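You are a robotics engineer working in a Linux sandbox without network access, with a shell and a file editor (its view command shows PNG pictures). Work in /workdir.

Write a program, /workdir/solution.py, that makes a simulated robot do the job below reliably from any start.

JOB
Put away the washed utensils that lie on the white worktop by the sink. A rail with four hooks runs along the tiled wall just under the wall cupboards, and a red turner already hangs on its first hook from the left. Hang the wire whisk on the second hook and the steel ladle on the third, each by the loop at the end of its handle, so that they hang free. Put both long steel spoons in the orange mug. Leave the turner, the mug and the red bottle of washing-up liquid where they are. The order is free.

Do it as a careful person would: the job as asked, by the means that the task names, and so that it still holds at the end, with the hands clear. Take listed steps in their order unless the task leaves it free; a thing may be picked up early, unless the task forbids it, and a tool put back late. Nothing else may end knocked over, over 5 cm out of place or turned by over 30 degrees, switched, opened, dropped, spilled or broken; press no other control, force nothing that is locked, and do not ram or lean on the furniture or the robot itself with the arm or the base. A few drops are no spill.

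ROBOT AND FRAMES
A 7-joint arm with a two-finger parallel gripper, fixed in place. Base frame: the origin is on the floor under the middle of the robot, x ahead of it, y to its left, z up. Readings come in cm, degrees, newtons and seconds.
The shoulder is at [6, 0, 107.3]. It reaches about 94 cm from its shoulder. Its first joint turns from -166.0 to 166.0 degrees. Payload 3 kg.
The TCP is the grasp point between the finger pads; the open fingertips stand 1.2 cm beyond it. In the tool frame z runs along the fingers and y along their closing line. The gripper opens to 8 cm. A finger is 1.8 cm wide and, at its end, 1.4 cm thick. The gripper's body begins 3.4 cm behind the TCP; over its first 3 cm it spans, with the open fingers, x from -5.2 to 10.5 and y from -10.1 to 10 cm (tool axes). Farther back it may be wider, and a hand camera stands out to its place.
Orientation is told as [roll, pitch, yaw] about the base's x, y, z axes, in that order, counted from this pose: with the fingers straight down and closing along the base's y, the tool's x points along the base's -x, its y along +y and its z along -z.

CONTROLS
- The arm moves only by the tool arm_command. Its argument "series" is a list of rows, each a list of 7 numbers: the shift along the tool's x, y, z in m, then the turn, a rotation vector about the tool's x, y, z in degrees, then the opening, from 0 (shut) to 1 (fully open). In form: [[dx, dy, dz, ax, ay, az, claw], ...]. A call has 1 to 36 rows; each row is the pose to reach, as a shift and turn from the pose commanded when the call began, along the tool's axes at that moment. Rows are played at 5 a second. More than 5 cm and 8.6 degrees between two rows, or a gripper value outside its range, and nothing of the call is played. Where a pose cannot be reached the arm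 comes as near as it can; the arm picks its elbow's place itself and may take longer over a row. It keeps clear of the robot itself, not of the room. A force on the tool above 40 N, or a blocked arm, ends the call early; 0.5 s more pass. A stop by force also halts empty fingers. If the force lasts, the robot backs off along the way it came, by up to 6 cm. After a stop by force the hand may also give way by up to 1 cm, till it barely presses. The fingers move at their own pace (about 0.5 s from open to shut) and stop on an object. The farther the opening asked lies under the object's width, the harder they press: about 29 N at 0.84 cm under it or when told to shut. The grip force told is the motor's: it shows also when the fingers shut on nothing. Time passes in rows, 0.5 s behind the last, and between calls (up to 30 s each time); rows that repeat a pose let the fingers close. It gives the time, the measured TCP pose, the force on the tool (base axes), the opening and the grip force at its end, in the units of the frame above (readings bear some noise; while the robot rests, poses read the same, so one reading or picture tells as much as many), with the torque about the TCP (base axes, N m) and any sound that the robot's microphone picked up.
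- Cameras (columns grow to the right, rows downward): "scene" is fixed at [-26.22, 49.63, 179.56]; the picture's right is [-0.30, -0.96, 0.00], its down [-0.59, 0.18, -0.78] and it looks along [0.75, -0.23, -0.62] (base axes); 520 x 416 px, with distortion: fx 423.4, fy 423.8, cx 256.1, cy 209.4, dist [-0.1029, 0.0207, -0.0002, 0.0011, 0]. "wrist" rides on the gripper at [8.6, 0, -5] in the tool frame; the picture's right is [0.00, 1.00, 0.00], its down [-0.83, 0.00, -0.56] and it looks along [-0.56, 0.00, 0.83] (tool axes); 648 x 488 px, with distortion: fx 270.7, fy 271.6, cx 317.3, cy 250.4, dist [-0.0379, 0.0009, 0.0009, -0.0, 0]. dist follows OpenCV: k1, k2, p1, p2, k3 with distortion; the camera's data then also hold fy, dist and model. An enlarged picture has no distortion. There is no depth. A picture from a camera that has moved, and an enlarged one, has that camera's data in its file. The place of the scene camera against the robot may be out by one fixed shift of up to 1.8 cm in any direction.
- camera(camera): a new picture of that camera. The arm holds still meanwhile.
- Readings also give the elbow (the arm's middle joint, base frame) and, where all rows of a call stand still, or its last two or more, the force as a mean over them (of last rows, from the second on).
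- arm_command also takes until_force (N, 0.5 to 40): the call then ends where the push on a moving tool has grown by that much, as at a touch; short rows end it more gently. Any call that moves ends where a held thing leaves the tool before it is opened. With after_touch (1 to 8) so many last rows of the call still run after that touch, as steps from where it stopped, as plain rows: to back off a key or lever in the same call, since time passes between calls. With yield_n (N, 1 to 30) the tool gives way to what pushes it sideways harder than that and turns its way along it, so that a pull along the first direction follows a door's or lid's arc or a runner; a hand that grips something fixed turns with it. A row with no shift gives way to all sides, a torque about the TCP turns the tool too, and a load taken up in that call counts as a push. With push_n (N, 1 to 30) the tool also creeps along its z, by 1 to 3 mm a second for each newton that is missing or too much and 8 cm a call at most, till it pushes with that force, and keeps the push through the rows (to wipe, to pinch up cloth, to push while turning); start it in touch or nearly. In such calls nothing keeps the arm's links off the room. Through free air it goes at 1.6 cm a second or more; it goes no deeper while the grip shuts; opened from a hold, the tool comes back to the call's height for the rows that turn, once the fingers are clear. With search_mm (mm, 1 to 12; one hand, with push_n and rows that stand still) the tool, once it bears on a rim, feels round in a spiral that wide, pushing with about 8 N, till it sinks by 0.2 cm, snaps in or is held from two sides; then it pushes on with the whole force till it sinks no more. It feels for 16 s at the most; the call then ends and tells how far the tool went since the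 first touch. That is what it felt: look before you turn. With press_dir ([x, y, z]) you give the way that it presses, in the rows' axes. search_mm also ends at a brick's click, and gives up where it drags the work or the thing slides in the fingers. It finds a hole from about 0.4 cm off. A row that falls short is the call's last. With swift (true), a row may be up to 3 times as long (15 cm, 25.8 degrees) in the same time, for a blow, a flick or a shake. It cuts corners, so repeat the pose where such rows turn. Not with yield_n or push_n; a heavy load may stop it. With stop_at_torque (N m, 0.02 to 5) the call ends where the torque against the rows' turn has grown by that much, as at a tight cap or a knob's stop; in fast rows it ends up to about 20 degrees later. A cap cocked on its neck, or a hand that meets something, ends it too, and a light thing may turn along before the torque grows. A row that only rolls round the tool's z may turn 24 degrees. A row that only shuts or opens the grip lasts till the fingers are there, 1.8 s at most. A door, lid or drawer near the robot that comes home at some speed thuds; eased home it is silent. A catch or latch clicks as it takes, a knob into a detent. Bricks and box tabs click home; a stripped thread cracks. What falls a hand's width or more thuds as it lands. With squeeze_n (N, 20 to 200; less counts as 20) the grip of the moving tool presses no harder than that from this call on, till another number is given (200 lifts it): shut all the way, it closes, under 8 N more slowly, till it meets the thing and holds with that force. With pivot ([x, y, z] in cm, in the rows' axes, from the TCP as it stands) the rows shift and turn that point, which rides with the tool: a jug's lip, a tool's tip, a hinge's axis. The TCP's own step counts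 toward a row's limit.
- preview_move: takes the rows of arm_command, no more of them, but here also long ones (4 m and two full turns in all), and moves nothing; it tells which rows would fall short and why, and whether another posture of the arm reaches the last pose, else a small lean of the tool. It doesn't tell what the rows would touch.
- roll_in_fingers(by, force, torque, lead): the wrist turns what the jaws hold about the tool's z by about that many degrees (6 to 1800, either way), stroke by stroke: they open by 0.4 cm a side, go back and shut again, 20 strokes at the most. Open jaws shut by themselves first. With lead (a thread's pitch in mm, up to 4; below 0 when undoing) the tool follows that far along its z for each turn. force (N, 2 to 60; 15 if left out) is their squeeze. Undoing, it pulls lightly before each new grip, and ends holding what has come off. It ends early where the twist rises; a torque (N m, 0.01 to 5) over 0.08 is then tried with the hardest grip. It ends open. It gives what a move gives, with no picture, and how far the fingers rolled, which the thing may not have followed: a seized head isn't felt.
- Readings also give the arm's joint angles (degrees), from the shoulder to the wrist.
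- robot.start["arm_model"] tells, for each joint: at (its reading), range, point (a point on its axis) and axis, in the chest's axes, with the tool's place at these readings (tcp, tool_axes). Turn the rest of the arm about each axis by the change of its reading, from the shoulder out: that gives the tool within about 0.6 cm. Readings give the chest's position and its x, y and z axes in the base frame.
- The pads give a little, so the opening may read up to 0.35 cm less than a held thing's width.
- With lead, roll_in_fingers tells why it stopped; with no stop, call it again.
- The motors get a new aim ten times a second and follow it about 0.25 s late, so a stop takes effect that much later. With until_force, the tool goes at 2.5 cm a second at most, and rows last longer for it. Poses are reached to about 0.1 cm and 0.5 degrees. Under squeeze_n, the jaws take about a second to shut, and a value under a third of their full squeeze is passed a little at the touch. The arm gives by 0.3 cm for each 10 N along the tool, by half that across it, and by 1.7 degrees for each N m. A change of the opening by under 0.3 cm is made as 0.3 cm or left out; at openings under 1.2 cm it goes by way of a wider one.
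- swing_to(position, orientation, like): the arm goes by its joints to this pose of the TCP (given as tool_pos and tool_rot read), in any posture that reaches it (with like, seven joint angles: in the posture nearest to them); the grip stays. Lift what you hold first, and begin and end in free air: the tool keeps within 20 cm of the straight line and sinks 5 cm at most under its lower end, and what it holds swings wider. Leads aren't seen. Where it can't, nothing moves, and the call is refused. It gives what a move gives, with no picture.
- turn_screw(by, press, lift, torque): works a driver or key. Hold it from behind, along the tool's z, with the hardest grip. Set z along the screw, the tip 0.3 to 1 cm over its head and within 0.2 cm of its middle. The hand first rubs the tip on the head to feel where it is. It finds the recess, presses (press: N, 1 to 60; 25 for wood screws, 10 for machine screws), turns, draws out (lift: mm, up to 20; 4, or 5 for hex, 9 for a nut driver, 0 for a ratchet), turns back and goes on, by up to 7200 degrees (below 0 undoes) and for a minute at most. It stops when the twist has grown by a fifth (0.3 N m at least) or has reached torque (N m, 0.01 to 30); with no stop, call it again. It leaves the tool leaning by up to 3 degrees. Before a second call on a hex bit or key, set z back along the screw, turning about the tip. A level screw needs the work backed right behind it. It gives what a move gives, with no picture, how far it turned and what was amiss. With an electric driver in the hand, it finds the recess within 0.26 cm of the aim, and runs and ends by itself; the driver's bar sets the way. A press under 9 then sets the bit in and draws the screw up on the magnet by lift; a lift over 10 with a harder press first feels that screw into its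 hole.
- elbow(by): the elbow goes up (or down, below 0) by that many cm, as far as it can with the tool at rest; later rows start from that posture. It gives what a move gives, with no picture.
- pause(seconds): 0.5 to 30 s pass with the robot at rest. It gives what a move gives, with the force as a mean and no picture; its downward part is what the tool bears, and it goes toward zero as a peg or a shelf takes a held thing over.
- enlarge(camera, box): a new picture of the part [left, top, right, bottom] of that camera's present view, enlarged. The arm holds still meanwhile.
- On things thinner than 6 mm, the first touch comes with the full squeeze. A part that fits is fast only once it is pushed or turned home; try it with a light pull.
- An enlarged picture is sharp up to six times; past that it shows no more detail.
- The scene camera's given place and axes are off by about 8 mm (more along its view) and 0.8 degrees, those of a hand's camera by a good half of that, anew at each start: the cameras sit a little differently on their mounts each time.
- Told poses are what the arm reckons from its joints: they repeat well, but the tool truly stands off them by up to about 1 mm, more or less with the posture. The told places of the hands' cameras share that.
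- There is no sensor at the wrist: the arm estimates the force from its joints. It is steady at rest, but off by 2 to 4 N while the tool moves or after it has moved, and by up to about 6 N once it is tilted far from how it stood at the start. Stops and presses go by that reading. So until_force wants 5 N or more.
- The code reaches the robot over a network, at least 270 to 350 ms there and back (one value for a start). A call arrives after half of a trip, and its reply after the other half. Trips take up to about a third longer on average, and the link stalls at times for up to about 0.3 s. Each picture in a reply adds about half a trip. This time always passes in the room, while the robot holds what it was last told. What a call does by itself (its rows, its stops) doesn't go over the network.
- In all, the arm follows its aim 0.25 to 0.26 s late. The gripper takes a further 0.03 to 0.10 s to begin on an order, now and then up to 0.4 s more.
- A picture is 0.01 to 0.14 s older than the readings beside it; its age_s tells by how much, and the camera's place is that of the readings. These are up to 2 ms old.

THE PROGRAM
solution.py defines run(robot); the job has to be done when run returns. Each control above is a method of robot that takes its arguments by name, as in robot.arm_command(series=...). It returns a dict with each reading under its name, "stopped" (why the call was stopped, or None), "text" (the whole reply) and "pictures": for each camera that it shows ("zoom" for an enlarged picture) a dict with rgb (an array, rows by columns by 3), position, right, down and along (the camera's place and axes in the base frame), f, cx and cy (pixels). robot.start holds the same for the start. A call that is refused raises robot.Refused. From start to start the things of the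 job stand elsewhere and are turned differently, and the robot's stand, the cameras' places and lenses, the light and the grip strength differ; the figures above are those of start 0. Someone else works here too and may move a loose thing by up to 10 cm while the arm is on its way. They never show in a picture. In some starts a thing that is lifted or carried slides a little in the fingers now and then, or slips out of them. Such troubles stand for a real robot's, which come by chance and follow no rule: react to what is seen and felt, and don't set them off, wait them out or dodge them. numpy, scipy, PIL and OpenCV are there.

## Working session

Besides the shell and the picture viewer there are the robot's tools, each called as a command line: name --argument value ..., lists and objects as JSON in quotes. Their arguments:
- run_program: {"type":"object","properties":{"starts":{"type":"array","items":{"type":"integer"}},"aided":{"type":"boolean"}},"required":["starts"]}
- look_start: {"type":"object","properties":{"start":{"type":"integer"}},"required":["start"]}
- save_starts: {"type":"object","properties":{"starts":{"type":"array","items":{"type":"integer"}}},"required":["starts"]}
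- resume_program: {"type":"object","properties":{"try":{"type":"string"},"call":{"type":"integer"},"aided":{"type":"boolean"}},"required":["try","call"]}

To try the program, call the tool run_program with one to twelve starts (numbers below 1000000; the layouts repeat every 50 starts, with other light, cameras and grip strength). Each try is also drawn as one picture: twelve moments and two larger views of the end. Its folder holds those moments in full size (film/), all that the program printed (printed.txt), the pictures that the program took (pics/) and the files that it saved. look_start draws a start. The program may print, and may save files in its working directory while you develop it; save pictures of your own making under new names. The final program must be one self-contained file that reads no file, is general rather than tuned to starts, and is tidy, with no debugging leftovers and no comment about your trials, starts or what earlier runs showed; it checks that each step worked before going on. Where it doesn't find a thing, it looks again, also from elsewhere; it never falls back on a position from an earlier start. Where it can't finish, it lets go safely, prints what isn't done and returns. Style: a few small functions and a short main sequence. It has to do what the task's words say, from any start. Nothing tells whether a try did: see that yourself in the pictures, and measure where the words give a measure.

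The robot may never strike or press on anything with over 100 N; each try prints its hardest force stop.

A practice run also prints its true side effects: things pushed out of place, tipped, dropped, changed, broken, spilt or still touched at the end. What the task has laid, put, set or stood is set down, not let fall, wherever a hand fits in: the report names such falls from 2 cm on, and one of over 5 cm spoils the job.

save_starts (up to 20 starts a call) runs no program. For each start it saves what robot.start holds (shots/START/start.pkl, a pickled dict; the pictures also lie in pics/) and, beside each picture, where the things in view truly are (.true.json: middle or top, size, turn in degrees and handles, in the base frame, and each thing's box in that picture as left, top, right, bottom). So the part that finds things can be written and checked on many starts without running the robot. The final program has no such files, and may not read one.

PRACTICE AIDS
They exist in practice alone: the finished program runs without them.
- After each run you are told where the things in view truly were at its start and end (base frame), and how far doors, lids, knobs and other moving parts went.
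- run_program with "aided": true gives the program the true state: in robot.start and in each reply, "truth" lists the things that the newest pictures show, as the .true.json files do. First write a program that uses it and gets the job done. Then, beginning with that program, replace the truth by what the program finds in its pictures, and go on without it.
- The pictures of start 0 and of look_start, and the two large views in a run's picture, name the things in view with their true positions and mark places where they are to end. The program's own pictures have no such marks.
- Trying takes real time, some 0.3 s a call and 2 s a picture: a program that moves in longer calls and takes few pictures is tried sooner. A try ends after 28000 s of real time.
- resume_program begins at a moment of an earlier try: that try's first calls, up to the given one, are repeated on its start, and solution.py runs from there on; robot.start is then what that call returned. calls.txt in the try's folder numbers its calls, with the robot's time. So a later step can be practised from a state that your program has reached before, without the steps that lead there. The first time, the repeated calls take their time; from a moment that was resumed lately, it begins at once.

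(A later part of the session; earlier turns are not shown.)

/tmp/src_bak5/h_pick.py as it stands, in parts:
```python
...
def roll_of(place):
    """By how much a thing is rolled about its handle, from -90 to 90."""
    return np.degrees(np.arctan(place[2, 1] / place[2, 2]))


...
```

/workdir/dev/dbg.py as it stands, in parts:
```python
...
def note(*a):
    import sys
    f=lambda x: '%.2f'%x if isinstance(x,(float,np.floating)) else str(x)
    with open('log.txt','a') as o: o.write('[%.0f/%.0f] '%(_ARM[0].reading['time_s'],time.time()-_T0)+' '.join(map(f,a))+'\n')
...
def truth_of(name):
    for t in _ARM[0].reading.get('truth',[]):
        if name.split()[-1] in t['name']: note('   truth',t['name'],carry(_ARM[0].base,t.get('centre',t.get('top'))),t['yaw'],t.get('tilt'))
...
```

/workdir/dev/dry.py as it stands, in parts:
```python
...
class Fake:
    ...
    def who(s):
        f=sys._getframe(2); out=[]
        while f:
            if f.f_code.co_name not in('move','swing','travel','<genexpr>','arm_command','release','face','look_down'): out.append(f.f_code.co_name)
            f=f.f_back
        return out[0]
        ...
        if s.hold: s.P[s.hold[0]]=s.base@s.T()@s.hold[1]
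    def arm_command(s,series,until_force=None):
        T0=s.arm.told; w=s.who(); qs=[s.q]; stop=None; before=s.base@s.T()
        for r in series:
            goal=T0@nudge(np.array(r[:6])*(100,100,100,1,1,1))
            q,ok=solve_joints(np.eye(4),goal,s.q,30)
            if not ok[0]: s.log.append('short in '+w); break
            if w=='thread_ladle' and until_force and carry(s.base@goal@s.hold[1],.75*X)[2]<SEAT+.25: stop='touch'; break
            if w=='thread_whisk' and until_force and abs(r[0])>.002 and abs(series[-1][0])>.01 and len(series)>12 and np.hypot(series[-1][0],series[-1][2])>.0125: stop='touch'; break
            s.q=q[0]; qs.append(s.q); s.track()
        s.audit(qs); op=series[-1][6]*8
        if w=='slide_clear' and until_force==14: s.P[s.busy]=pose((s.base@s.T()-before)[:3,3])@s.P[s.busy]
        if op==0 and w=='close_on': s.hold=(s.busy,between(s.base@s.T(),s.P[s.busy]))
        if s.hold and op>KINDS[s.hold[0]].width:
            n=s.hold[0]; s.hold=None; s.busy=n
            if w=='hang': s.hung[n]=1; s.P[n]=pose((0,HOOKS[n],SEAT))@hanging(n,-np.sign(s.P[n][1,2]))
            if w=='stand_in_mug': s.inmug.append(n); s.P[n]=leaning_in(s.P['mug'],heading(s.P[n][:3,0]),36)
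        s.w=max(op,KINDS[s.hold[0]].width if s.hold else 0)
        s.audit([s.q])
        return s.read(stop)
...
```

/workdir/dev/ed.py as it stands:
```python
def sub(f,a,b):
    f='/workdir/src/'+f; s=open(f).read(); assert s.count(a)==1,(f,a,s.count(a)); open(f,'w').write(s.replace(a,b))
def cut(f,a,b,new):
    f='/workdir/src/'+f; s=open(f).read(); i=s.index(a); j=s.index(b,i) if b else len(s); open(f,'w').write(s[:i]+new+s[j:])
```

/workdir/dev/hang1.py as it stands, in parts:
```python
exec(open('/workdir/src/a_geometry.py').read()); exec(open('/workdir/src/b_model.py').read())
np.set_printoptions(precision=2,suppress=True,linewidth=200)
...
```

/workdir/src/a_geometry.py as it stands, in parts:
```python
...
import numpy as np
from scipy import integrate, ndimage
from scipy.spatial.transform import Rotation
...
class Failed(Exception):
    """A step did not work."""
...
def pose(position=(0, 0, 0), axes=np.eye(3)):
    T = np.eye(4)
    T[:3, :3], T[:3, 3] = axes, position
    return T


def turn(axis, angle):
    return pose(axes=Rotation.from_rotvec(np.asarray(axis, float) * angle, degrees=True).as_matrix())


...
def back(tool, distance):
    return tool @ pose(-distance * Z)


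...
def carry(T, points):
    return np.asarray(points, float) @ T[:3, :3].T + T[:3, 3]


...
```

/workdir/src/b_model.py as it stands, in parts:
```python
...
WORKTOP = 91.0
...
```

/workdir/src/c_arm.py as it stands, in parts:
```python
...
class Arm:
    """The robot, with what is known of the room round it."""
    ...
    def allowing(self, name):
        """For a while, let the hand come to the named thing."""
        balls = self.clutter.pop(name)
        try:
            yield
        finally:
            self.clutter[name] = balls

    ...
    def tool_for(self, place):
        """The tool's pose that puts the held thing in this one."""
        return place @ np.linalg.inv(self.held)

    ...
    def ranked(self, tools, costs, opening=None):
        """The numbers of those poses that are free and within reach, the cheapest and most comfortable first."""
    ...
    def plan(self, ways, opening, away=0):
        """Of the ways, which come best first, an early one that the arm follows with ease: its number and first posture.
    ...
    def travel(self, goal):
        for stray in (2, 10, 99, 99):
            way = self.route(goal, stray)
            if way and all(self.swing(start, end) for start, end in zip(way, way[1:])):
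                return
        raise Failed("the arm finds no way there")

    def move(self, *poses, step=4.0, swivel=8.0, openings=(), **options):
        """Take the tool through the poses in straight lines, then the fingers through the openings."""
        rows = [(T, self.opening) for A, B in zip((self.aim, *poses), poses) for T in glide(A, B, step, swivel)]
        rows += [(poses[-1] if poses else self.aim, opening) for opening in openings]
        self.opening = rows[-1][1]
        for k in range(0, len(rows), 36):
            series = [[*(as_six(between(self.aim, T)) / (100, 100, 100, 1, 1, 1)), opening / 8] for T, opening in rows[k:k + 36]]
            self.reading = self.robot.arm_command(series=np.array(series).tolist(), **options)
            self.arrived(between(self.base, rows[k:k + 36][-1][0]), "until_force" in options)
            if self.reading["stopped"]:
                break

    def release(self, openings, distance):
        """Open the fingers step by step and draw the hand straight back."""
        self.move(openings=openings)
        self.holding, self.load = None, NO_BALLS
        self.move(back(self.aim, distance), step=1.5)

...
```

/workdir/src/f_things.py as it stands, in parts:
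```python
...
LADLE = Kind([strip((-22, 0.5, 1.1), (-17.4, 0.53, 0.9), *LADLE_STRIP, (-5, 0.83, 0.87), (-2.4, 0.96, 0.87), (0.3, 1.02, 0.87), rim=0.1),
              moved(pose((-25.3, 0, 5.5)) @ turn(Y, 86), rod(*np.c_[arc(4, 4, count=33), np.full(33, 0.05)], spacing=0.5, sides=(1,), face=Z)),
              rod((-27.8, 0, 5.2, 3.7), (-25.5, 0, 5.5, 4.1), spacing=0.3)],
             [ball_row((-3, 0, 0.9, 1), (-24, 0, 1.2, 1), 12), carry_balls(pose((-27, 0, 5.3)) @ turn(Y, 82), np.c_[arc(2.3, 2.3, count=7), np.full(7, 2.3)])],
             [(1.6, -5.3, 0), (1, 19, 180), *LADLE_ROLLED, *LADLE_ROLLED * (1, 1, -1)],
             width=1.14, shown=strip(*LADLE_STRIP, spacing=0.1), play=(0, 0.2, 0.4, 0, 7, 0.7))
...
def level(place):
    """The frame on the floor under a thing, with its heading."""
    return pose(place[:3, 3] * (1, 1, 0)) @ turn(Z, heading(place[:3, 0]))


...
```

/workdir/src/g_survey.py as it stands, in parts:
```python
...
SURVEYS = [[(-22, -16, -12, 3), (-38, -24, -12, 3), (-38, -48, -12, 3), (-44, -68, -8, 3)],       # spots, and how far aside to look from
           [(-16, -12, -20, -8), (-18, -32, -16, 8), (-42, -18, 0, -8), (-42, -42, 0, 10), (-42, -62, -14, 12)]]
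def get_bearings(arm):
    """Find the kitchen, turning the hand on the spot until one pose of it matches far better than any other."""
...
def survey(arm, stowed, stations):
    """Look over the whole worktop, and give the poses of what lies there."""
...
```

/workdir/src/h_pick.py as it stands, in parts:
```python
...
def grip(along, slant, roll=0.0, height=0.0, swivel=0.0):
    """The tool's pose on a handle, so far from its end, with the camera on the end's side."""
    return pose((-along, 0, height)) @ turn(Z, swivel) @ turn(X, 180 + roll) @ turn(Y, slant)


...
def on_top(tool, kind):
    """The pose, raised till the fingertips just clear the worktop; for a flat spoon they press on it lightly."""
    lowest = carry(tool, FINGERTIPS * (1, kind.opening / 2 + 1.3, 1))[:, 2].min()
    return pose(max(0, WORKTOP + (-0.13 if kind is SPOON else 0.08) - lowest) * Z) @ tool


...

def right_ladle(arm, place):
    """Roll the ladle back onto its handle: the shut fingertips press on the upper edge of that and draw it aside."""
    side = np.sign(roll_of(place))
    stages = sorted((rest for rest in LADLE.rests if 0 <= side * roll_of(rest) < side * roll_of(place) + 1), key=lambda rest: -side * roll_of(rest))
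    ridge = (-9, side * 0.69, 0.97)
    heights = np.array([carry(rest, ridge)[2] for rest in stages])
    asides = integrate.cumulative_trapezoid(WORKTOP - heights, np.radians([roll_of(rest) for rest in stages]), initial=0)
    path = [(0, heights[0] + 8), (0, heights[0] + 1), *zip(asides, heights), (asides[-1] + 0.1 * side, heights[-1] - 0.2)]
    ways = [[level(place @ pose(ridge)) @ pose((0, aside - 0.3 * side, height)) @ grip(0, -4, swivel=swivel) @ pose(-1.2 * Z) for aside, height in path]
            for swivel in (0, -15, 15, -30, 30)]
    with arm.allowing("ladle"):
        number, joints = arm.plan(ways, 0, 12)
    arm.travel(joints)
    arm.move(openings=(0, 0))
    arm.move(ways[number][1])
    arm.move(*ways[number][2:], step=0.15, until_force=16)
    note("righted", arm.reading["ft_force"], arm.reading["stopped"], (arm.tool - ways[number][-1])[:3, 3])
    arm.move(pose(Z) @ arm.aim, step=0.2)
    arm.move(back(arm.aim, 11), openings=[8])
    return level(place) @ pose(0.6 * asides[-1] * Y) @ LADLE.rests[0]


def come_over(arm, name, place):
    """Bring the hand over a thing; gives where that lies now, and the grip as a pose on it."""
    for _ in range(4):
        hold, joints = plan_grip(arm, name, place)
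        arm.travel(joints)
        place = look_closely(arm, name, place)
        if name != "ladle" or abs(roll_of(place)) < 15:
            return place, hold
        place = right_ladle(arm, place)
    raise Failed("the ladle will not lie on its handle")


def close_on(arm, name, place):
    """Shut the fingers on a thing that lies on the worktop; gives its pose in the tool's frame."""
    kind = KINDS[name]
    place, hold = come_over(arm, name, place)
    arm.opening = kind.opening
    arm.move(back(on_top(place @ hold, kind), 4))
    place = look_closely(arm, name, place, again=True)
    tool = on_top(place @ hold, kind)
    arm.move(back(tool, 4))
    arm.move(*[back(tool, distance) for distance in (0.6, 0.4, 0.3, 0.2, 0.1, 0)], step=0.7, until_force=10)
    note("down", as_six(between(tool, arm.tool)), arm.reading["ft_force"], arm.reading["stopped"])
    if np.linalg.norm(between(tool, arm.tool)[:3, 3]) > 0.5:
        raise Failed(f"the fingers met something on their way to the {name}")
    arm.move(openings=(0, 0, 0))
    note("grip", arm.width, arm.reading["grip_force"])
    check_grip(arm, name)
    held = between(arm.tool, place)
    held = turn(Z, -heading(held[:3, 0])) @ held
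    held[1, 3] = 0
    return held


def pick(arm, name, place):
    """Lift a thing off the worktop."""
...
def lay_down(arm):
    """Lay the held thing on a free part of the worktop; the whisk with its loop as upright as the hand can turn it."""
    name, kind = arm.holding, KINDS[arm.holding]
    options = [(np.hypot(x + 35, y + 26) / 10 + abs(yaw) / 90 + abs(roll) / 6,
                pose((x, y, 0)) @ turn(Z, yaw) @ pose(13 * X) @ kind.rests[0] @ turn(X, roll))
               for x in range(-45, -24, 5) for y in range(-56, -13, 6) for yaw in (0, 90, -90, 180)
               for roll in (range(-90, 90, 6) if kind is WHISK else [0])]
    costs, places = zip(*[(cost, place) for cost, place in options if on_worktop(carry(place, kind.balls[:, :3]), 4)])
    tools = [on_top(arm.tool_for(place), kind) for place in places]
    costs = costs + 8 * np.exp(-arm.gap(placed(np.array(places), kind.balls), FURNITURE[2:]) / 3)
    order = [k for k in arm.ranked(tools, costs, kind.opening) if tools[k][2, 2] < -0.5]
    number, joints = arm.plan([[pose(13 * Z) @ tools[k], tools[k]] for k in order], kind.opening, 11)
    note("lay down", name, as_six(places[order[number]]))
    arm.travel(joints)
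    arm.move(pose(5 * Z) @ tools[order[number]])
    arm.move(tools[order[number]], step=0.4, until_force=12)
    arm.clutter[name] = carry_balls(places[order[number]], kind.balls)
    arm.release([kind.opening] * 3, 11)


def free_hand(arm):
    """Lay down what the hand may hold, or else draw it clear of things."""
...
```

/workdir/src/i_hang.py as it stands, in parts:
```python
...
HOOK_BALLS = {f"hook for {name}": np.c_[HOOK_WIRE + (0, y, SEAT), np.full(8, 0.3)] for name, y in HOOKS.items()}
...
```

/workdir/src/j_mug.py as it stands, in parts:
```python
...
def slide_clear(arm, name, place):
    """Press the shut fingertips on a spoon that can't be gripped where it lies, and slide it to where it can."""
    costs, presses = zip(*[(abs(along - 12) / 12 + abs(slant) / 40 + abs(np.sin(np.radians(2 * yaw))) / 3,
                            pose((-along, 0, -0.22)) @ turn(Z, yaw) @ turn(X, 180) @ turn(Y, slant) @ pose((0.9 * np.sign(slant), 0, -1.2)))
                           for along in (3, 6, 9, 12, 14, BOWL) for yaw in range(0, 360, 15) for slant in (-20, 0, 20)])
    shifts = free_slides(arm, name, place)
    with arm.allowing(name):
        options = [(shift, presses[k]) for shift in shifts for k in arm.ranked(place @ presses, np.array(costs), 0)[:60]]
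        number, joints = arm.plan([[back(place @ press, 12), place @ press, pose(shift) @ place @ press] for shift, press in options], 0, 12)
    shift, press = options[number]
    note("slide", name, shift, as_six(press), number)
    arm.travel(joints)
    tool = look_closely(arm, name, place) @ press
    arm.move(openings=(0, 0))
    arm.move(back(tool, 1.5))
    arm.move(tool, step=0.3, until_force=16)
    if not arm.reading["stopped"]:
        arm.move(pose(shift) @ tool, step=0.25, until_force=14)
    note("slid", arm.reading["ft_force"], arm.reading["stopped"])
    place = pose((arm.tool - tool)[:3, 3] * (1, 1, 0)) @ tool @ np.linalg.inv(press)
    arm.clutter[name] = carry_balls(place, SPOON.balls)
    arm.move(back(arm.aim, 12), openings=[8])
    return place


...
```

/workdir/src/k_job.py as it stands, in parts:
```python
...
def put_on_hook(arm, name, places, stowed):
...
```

View /workdir/v/a.png

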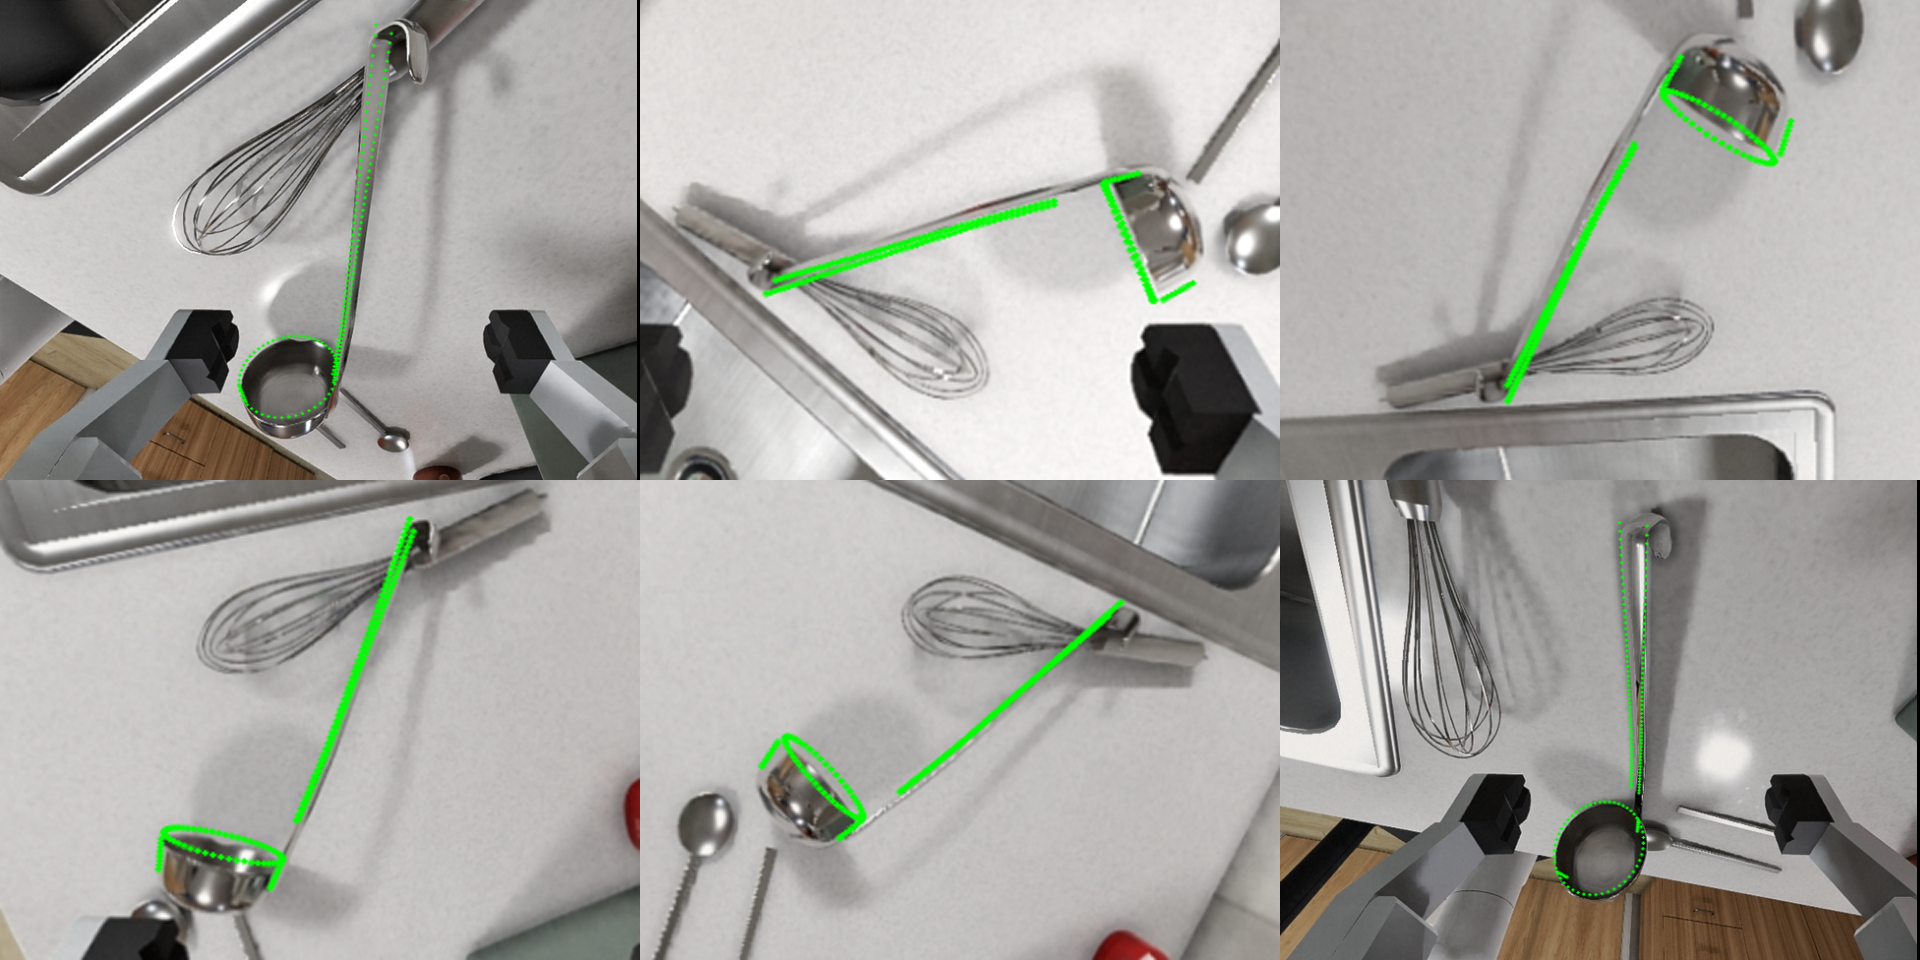

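```bash
cd /workdir/dev; cat > /tmp/e9.py <<'EOF'
from ed import *
cut('h_pick.py','def right_ladle','def come_over','''def right_ladle(arm, place):
    """Roll the ladle back onto its handle: the shut fingertips press on the upper edge of that and draw it aside."""
    side = np.sign(roll_of(place))
    ridge, aside = place @ pose((-9, side * 0.69, 0.97)), 0.5 * side + 2.3 * np.radians(roll_of(place))
    path = [(0, -0.3 * side, ridge[2, 3] + 8), (0, -0.3 * side, max(ridge[2, 3] - 1.5, WORKTOP + 1)), (0, aside - 0.3 * side, WORKTOP + 1.7)]
    ways = [[level(ridge) @ pose(point) @ grip(0, -4, swivel=swivel) @ pose(-1.2 * Z) for point in path] for swivel in (0, -15, 15, -30, 30)]
    with arm.allowing("ladle"):
        number, joints = arm.plan(ways, 0, 12)
    arm.travel(joints)
    arm.move(openings=(0, 0))
    arm.move(ways[number][1], step=0.25, until_force=7)
    note("touched", arm.reading["ft_force"], arm.reading["stopped"], carry(arm.tool, 1.2 * Z)[2] - ridge[2, 3])
    arm.move(pose(aside * level(place)[:3, 1]) @ arm.aim, step=0.12, push_n=12)
    note("righted", arm.reading["ft_force"], arm.reading["stopped"], (arm.tool - ways[number][-1])[:3, 3])
    arm.move(pose(Z) @ arm.aim, step=0.2)
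    arm.move(back(arm.aim, 11), openings=[8])
    return level(place) @ pose(0.6 * aside * Y) @ LADLE.rests[0]


''')
sub('a_geometry.py','from scipy import integrate, ndimage','from scipy import ndimage')
sub('c_arm.py','''"until_force" in options)''','''may_stop=bool(options))''')
sub('c_arm.py','''    def release(self''','''    def approach(self, goal):
        """Go near things, slowly enough to stop gently at one that is not where it seems."""
        self.move(goal, step=0.5, until_force=14)
        if self.reading["stopped"]:
            raise Failed("the hand met something on its way")

    def release(self''')
sub('h_pick.py','''    arm.opening = kind.opening
    arm.move(back(on_top(place @ hold, kind), 4))
''','''    arm.opening = kind.opening
    arm.approach(back(on_top(place @ hold, kind), 4))
''')
sub('h_pick.py','''    arm.move(back(tool, 4))
    arm.move(*[back(tool, distance) for distance in (0.6, 0.4, 0.3, 0.2, 0.1, 0)], step=0.7, until_force=10)''','''    arm.move(*[back(tool, distance) for distance in (4, 0.6, 0.4, 0.3, 0.2, 0.1, 0)], step=0.7, until_force=10)''')
sub('h_pick.py','''    arm.move(pose(5 * Z) @ tools[order[number]])
''','')
sub('j_mug.py','''    arm.move(back(tool, 1.5))
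''','''    arm.approach(back(tool, 1.5))
''')
EOF
PYTHONPATH=. python /tmp/e9.py; cat > drop.py <<'EOF'
_rl=right_ladle
def right_ladle(arm,place):
    p=_rl(arm,place); truth_of('ladle'); return p
def run(robot):
    arm=Arm(robot); get_bearings(arm); arm.clutter.update(HOOK_BALLS); stowed={}
    sign=1 if arm.base[1,3]>-25 else -1
    rolls=[-70,-100,40,-85,0]
    for k in range(9):
        try:
            free_hand(arm)
            places=survey(arm,stowed,SURVEYS[k%2]); truth_of('ladle')
            if 'whisk' in places: put_on_hook(arm,'whisk',places,stowed)
            if 'ladle' not in places: continue
            note('ROLL',roll_of(places['ladle']))
            if not rolls[0]: put_on_hook(arm,'ladle',places,stowed); break
            pick(arm,'ladle',places.pop('ladle')); roll=rolls.pop(0); ways=[]
            for h in (98,101,104,107,110):
              for yaw,sg in itertools.product((0,20,-20,45,-45,70,-70),(sign,-sign)):
                tool=arm.tool_for(pose((-33,-27,h))@turn(Z,yaw)@turn(X,sg*roll)@pose(15*X))
                ways.append([pose(6*Z)@tool,tool])
            ways=[ways[i] for i in arm.ranked([w[1] for w in ways],np.arange(len(ways))/2,3)]
            n,joints=arm.plan(ways,6,5); arm.travel(joints); arm.move(ways[n][1])
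            note('DROP',roll_of(arm.tool@arm.held),(arm.tool@arm.held)[:3,3])
            arm.release([6,6,6],5)
        except (Failed, robot.Refused) as trouble:
            note("FAILED", trouble)
EOF
sed -i 's/def arm_command(s,series,until_force=None):/def arm_command(s,series,until_force=None,push_n=None):/; s/if f.f_code.co_name not in(.move.,.swing.,/if f.f_code.co_name not in("approach","move","swing",/; s/if w==.slide_clear. and until_force==14:/if w=="slide_clear" and until_force==14 and abs(series[-1][2])<abs(series[-1][0])+abs(series[-1][1]):/' dry.py; sed -i "s/in('move','swing','travel'/in('approach','move','swing','travel'/" dbg.py
export OMP_NUM_THREADS=1 OPENBLAS_NUM_THREADS=1; python dry.py 0 2; cd ..; ./build.sh drop
```

```text
0  26s 255 calls OK {} ['slide first spoon']
1  31s 250 calls OK {} []
```

run_program --starts '[69,70]' --aided true

```text
start 69: the program ran to its end; ended at 1530 s after 615 calls; force stops 2, the hardest at 40 N; side effects: none; picture: runs/036_start69/film.png
truly, at the start (base frame, cm): long spoon middle [48.6, -3.5, 91.2], turned -132.0 degrees; mug middle [67.0, -17.3, 95.6], turned 118.0 degrees; whisk middle [40.6, 32.5, 93.7], turned -132.0 degrees; ladle middle [45.3, 18.4, 95.4], turned -135.0 degrees; long spoon middle [53.3, 6.1, 91.2], turned -135.0 degrees
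truly, at the end (base frame, cm): long spoon middle [48.6, -3.5, 91.2], turned -132.0 degrees; mug middle [67.0, -17.3, 95.6], turned 118.0 degrees; whisk middle [52.8, 60.9, 128.3], turned -39.0 degrees; ladle middle [53.2, 21.6, 95.2], turned -128.0 degrees; long spoon middle [53.6, 6.0, 91.2], turned -136.0 degrees; washing-up liquid middle [78.5, 31.8, 102.2], turned -45.0 degrees; food waste dryer start key middle [74.5, 5.9, 98.0], slid to -0.0 (shut 0.0, open 0.2); food waste dryer middle [84.1, 12.0, 101.0], turned -45.0 degrees; waste dryer lid middle [84.0, 11.9, 113.8], turned to -0.0 degrees (shut 0.0, open 95.0); food waste dryer stop key middle [78.0, 2.4, 98.0], slid to -0.0 (shut 0.0, open 0.2)
truly, parts that move: purifier temperature dial turns from 0 (shut) to 120 (open) degrees: -0 at the start, -0 to -0 on the way, -0 at the end; waste dryer lid turns from 0 (shut) to 95 (open) degrees: -0 at the start, -0 to -0 on the way, -0 at the end; tap spout turns from 0 (shut) to 60 (open) degrees: 0 at the start, 0 to 0 on the way, 0 at the end; food waste dryer start key slides from 0 (shut) to 2 (open) mm: -0 at the start, -0 to -0 on the way, -0 at the end; food waste dryer stop key slides from 0 (shut) to 2 (open) mm: -0 at the start, -0 to -0 on the way, -0 at the end; purifier half cup key slides from 0 (shut) to 2 (open) mm: -0 at the start, -0 to -0 on the way, -0 at the end; purifier full cup key slides from 0 (shut) to 2 (open) mm: -0 at the start, -0 to -0 on the way, -0 at the end; hot water unlock key slides from 0 (shut) to 2 (open) mm: -0 at the start, -0 to -0 on the way, -0 at the end

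start 70: the program ran to its end; ended at 677 s after 302 calls; force stops 0; side effects: none; picture: runs/036_start70/film.png
truly, at the start (base frame, cm): long spoon middle [39.8, -31.3, 91.2], turned -147.0 degrees; mug middle [49.0, -52.3, 95.6], turned -20.0 degrees; whisk middle [50.0, -3.0, 93.7], turned 180.0 degrees; second utensil rail hook top [86.5, 10.0, 142.5], turned -90.0 degrees; ladle middle [50.0, -14.0, 95.4], turned 180.0 degrees; third utensil rail hook top [86.5, 0.0, 142.5], turned -90.0 degrees; long spoon middle [53.3, -31.7, 91.2], turned 9.0 degrees
truly, at the end (base frame, cm): long spoon middle [39.8, -31.3, 91.2], turned -147.0 degrees; mug middle [49.0, -52.3, 95.6], turned -20.0 degrees; whisk middle [85.4, 10.6, 128.3], turned -84.0 degrees; second utensil rail hook top [86.5, 10.0, 142.5], turned -90.0 degrees; ladle middle [55.0, -17.5, 94.5], turned 177.0 degrees; third utensil rail hook top [86.5, 0.0, 142.5], turned -90.0 degrees; long spoon middle [53.3, -31.7, 91.2], turned 9.0 degrees; purifier temperature dial middle [49.4, -64.5, 122.5], turned to -0.0 degrees (shut 0.0, open 120.0); purifier half cup key middle [50.1, -72.5, 125.0], slid to -0.0 (shut 0.0, open 0.2); purifier full cup key middle [50.1, -72.5, 122.0], slid to -0.0 (shut 0.0, open 0.2); hot water unlock key middle [50.1, -72.5, 119.0], slid to -0.0 (shut 0.0, open 0.2); food waste dryer stop key middle [61.8, -48.5, 98.0], slid to -0.0 (shut 0.0, open 0.2); food waste dryer start key middle [61.8, -43.5, 98.0], slid to -0.0 (shut 0.0, open 0.2); waste dryer lid middle [72.8, -46.0, 113.8], turned to -0.0 degrees (shut 0.0, open 95.0); food waste dryer middle [73.0, -46.0, 101.0], turned -90.0 degrees
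truly, parts that move: purifier temperature dial turns from 0 (shut) to 120 (open) degrees: -0 at the start, -0 to -0 on the way, -0 at the end; waste dryer lid turns from 0 (shut) to 95 (open) degrees: -0 at the start, -0 to -0 on the way, -0 at the end; food waste dryer start key slides from 0 (shut) to 2 (open) mm: -0 at the start, -0 to -0 on the way, -0 at the end; tap spout turns from 0 (shut) to 60 (open) degrees: 0 at the start, 0 to 0 on the way, 0 at the end; food waste dryer stop key slides from 0 (shut) to 2 (open) mm: -0 at the start, -0 to -0 on the way, -0 at the end; purifier half cup key slides from 0 (shut) to 2 (open) mm: -0 at the start, -0 to -0 on the way, -0 at the end; purifier full cup key slides from 0 (shut) to 2 (open) mm: -0 at the start, -0 to -0 on the way, -0 at the end; hot water unlock key slides from 0 (shut) to 2 (open) mm: -0 at the start, -0 to -0 on the way, -0 at the end
```

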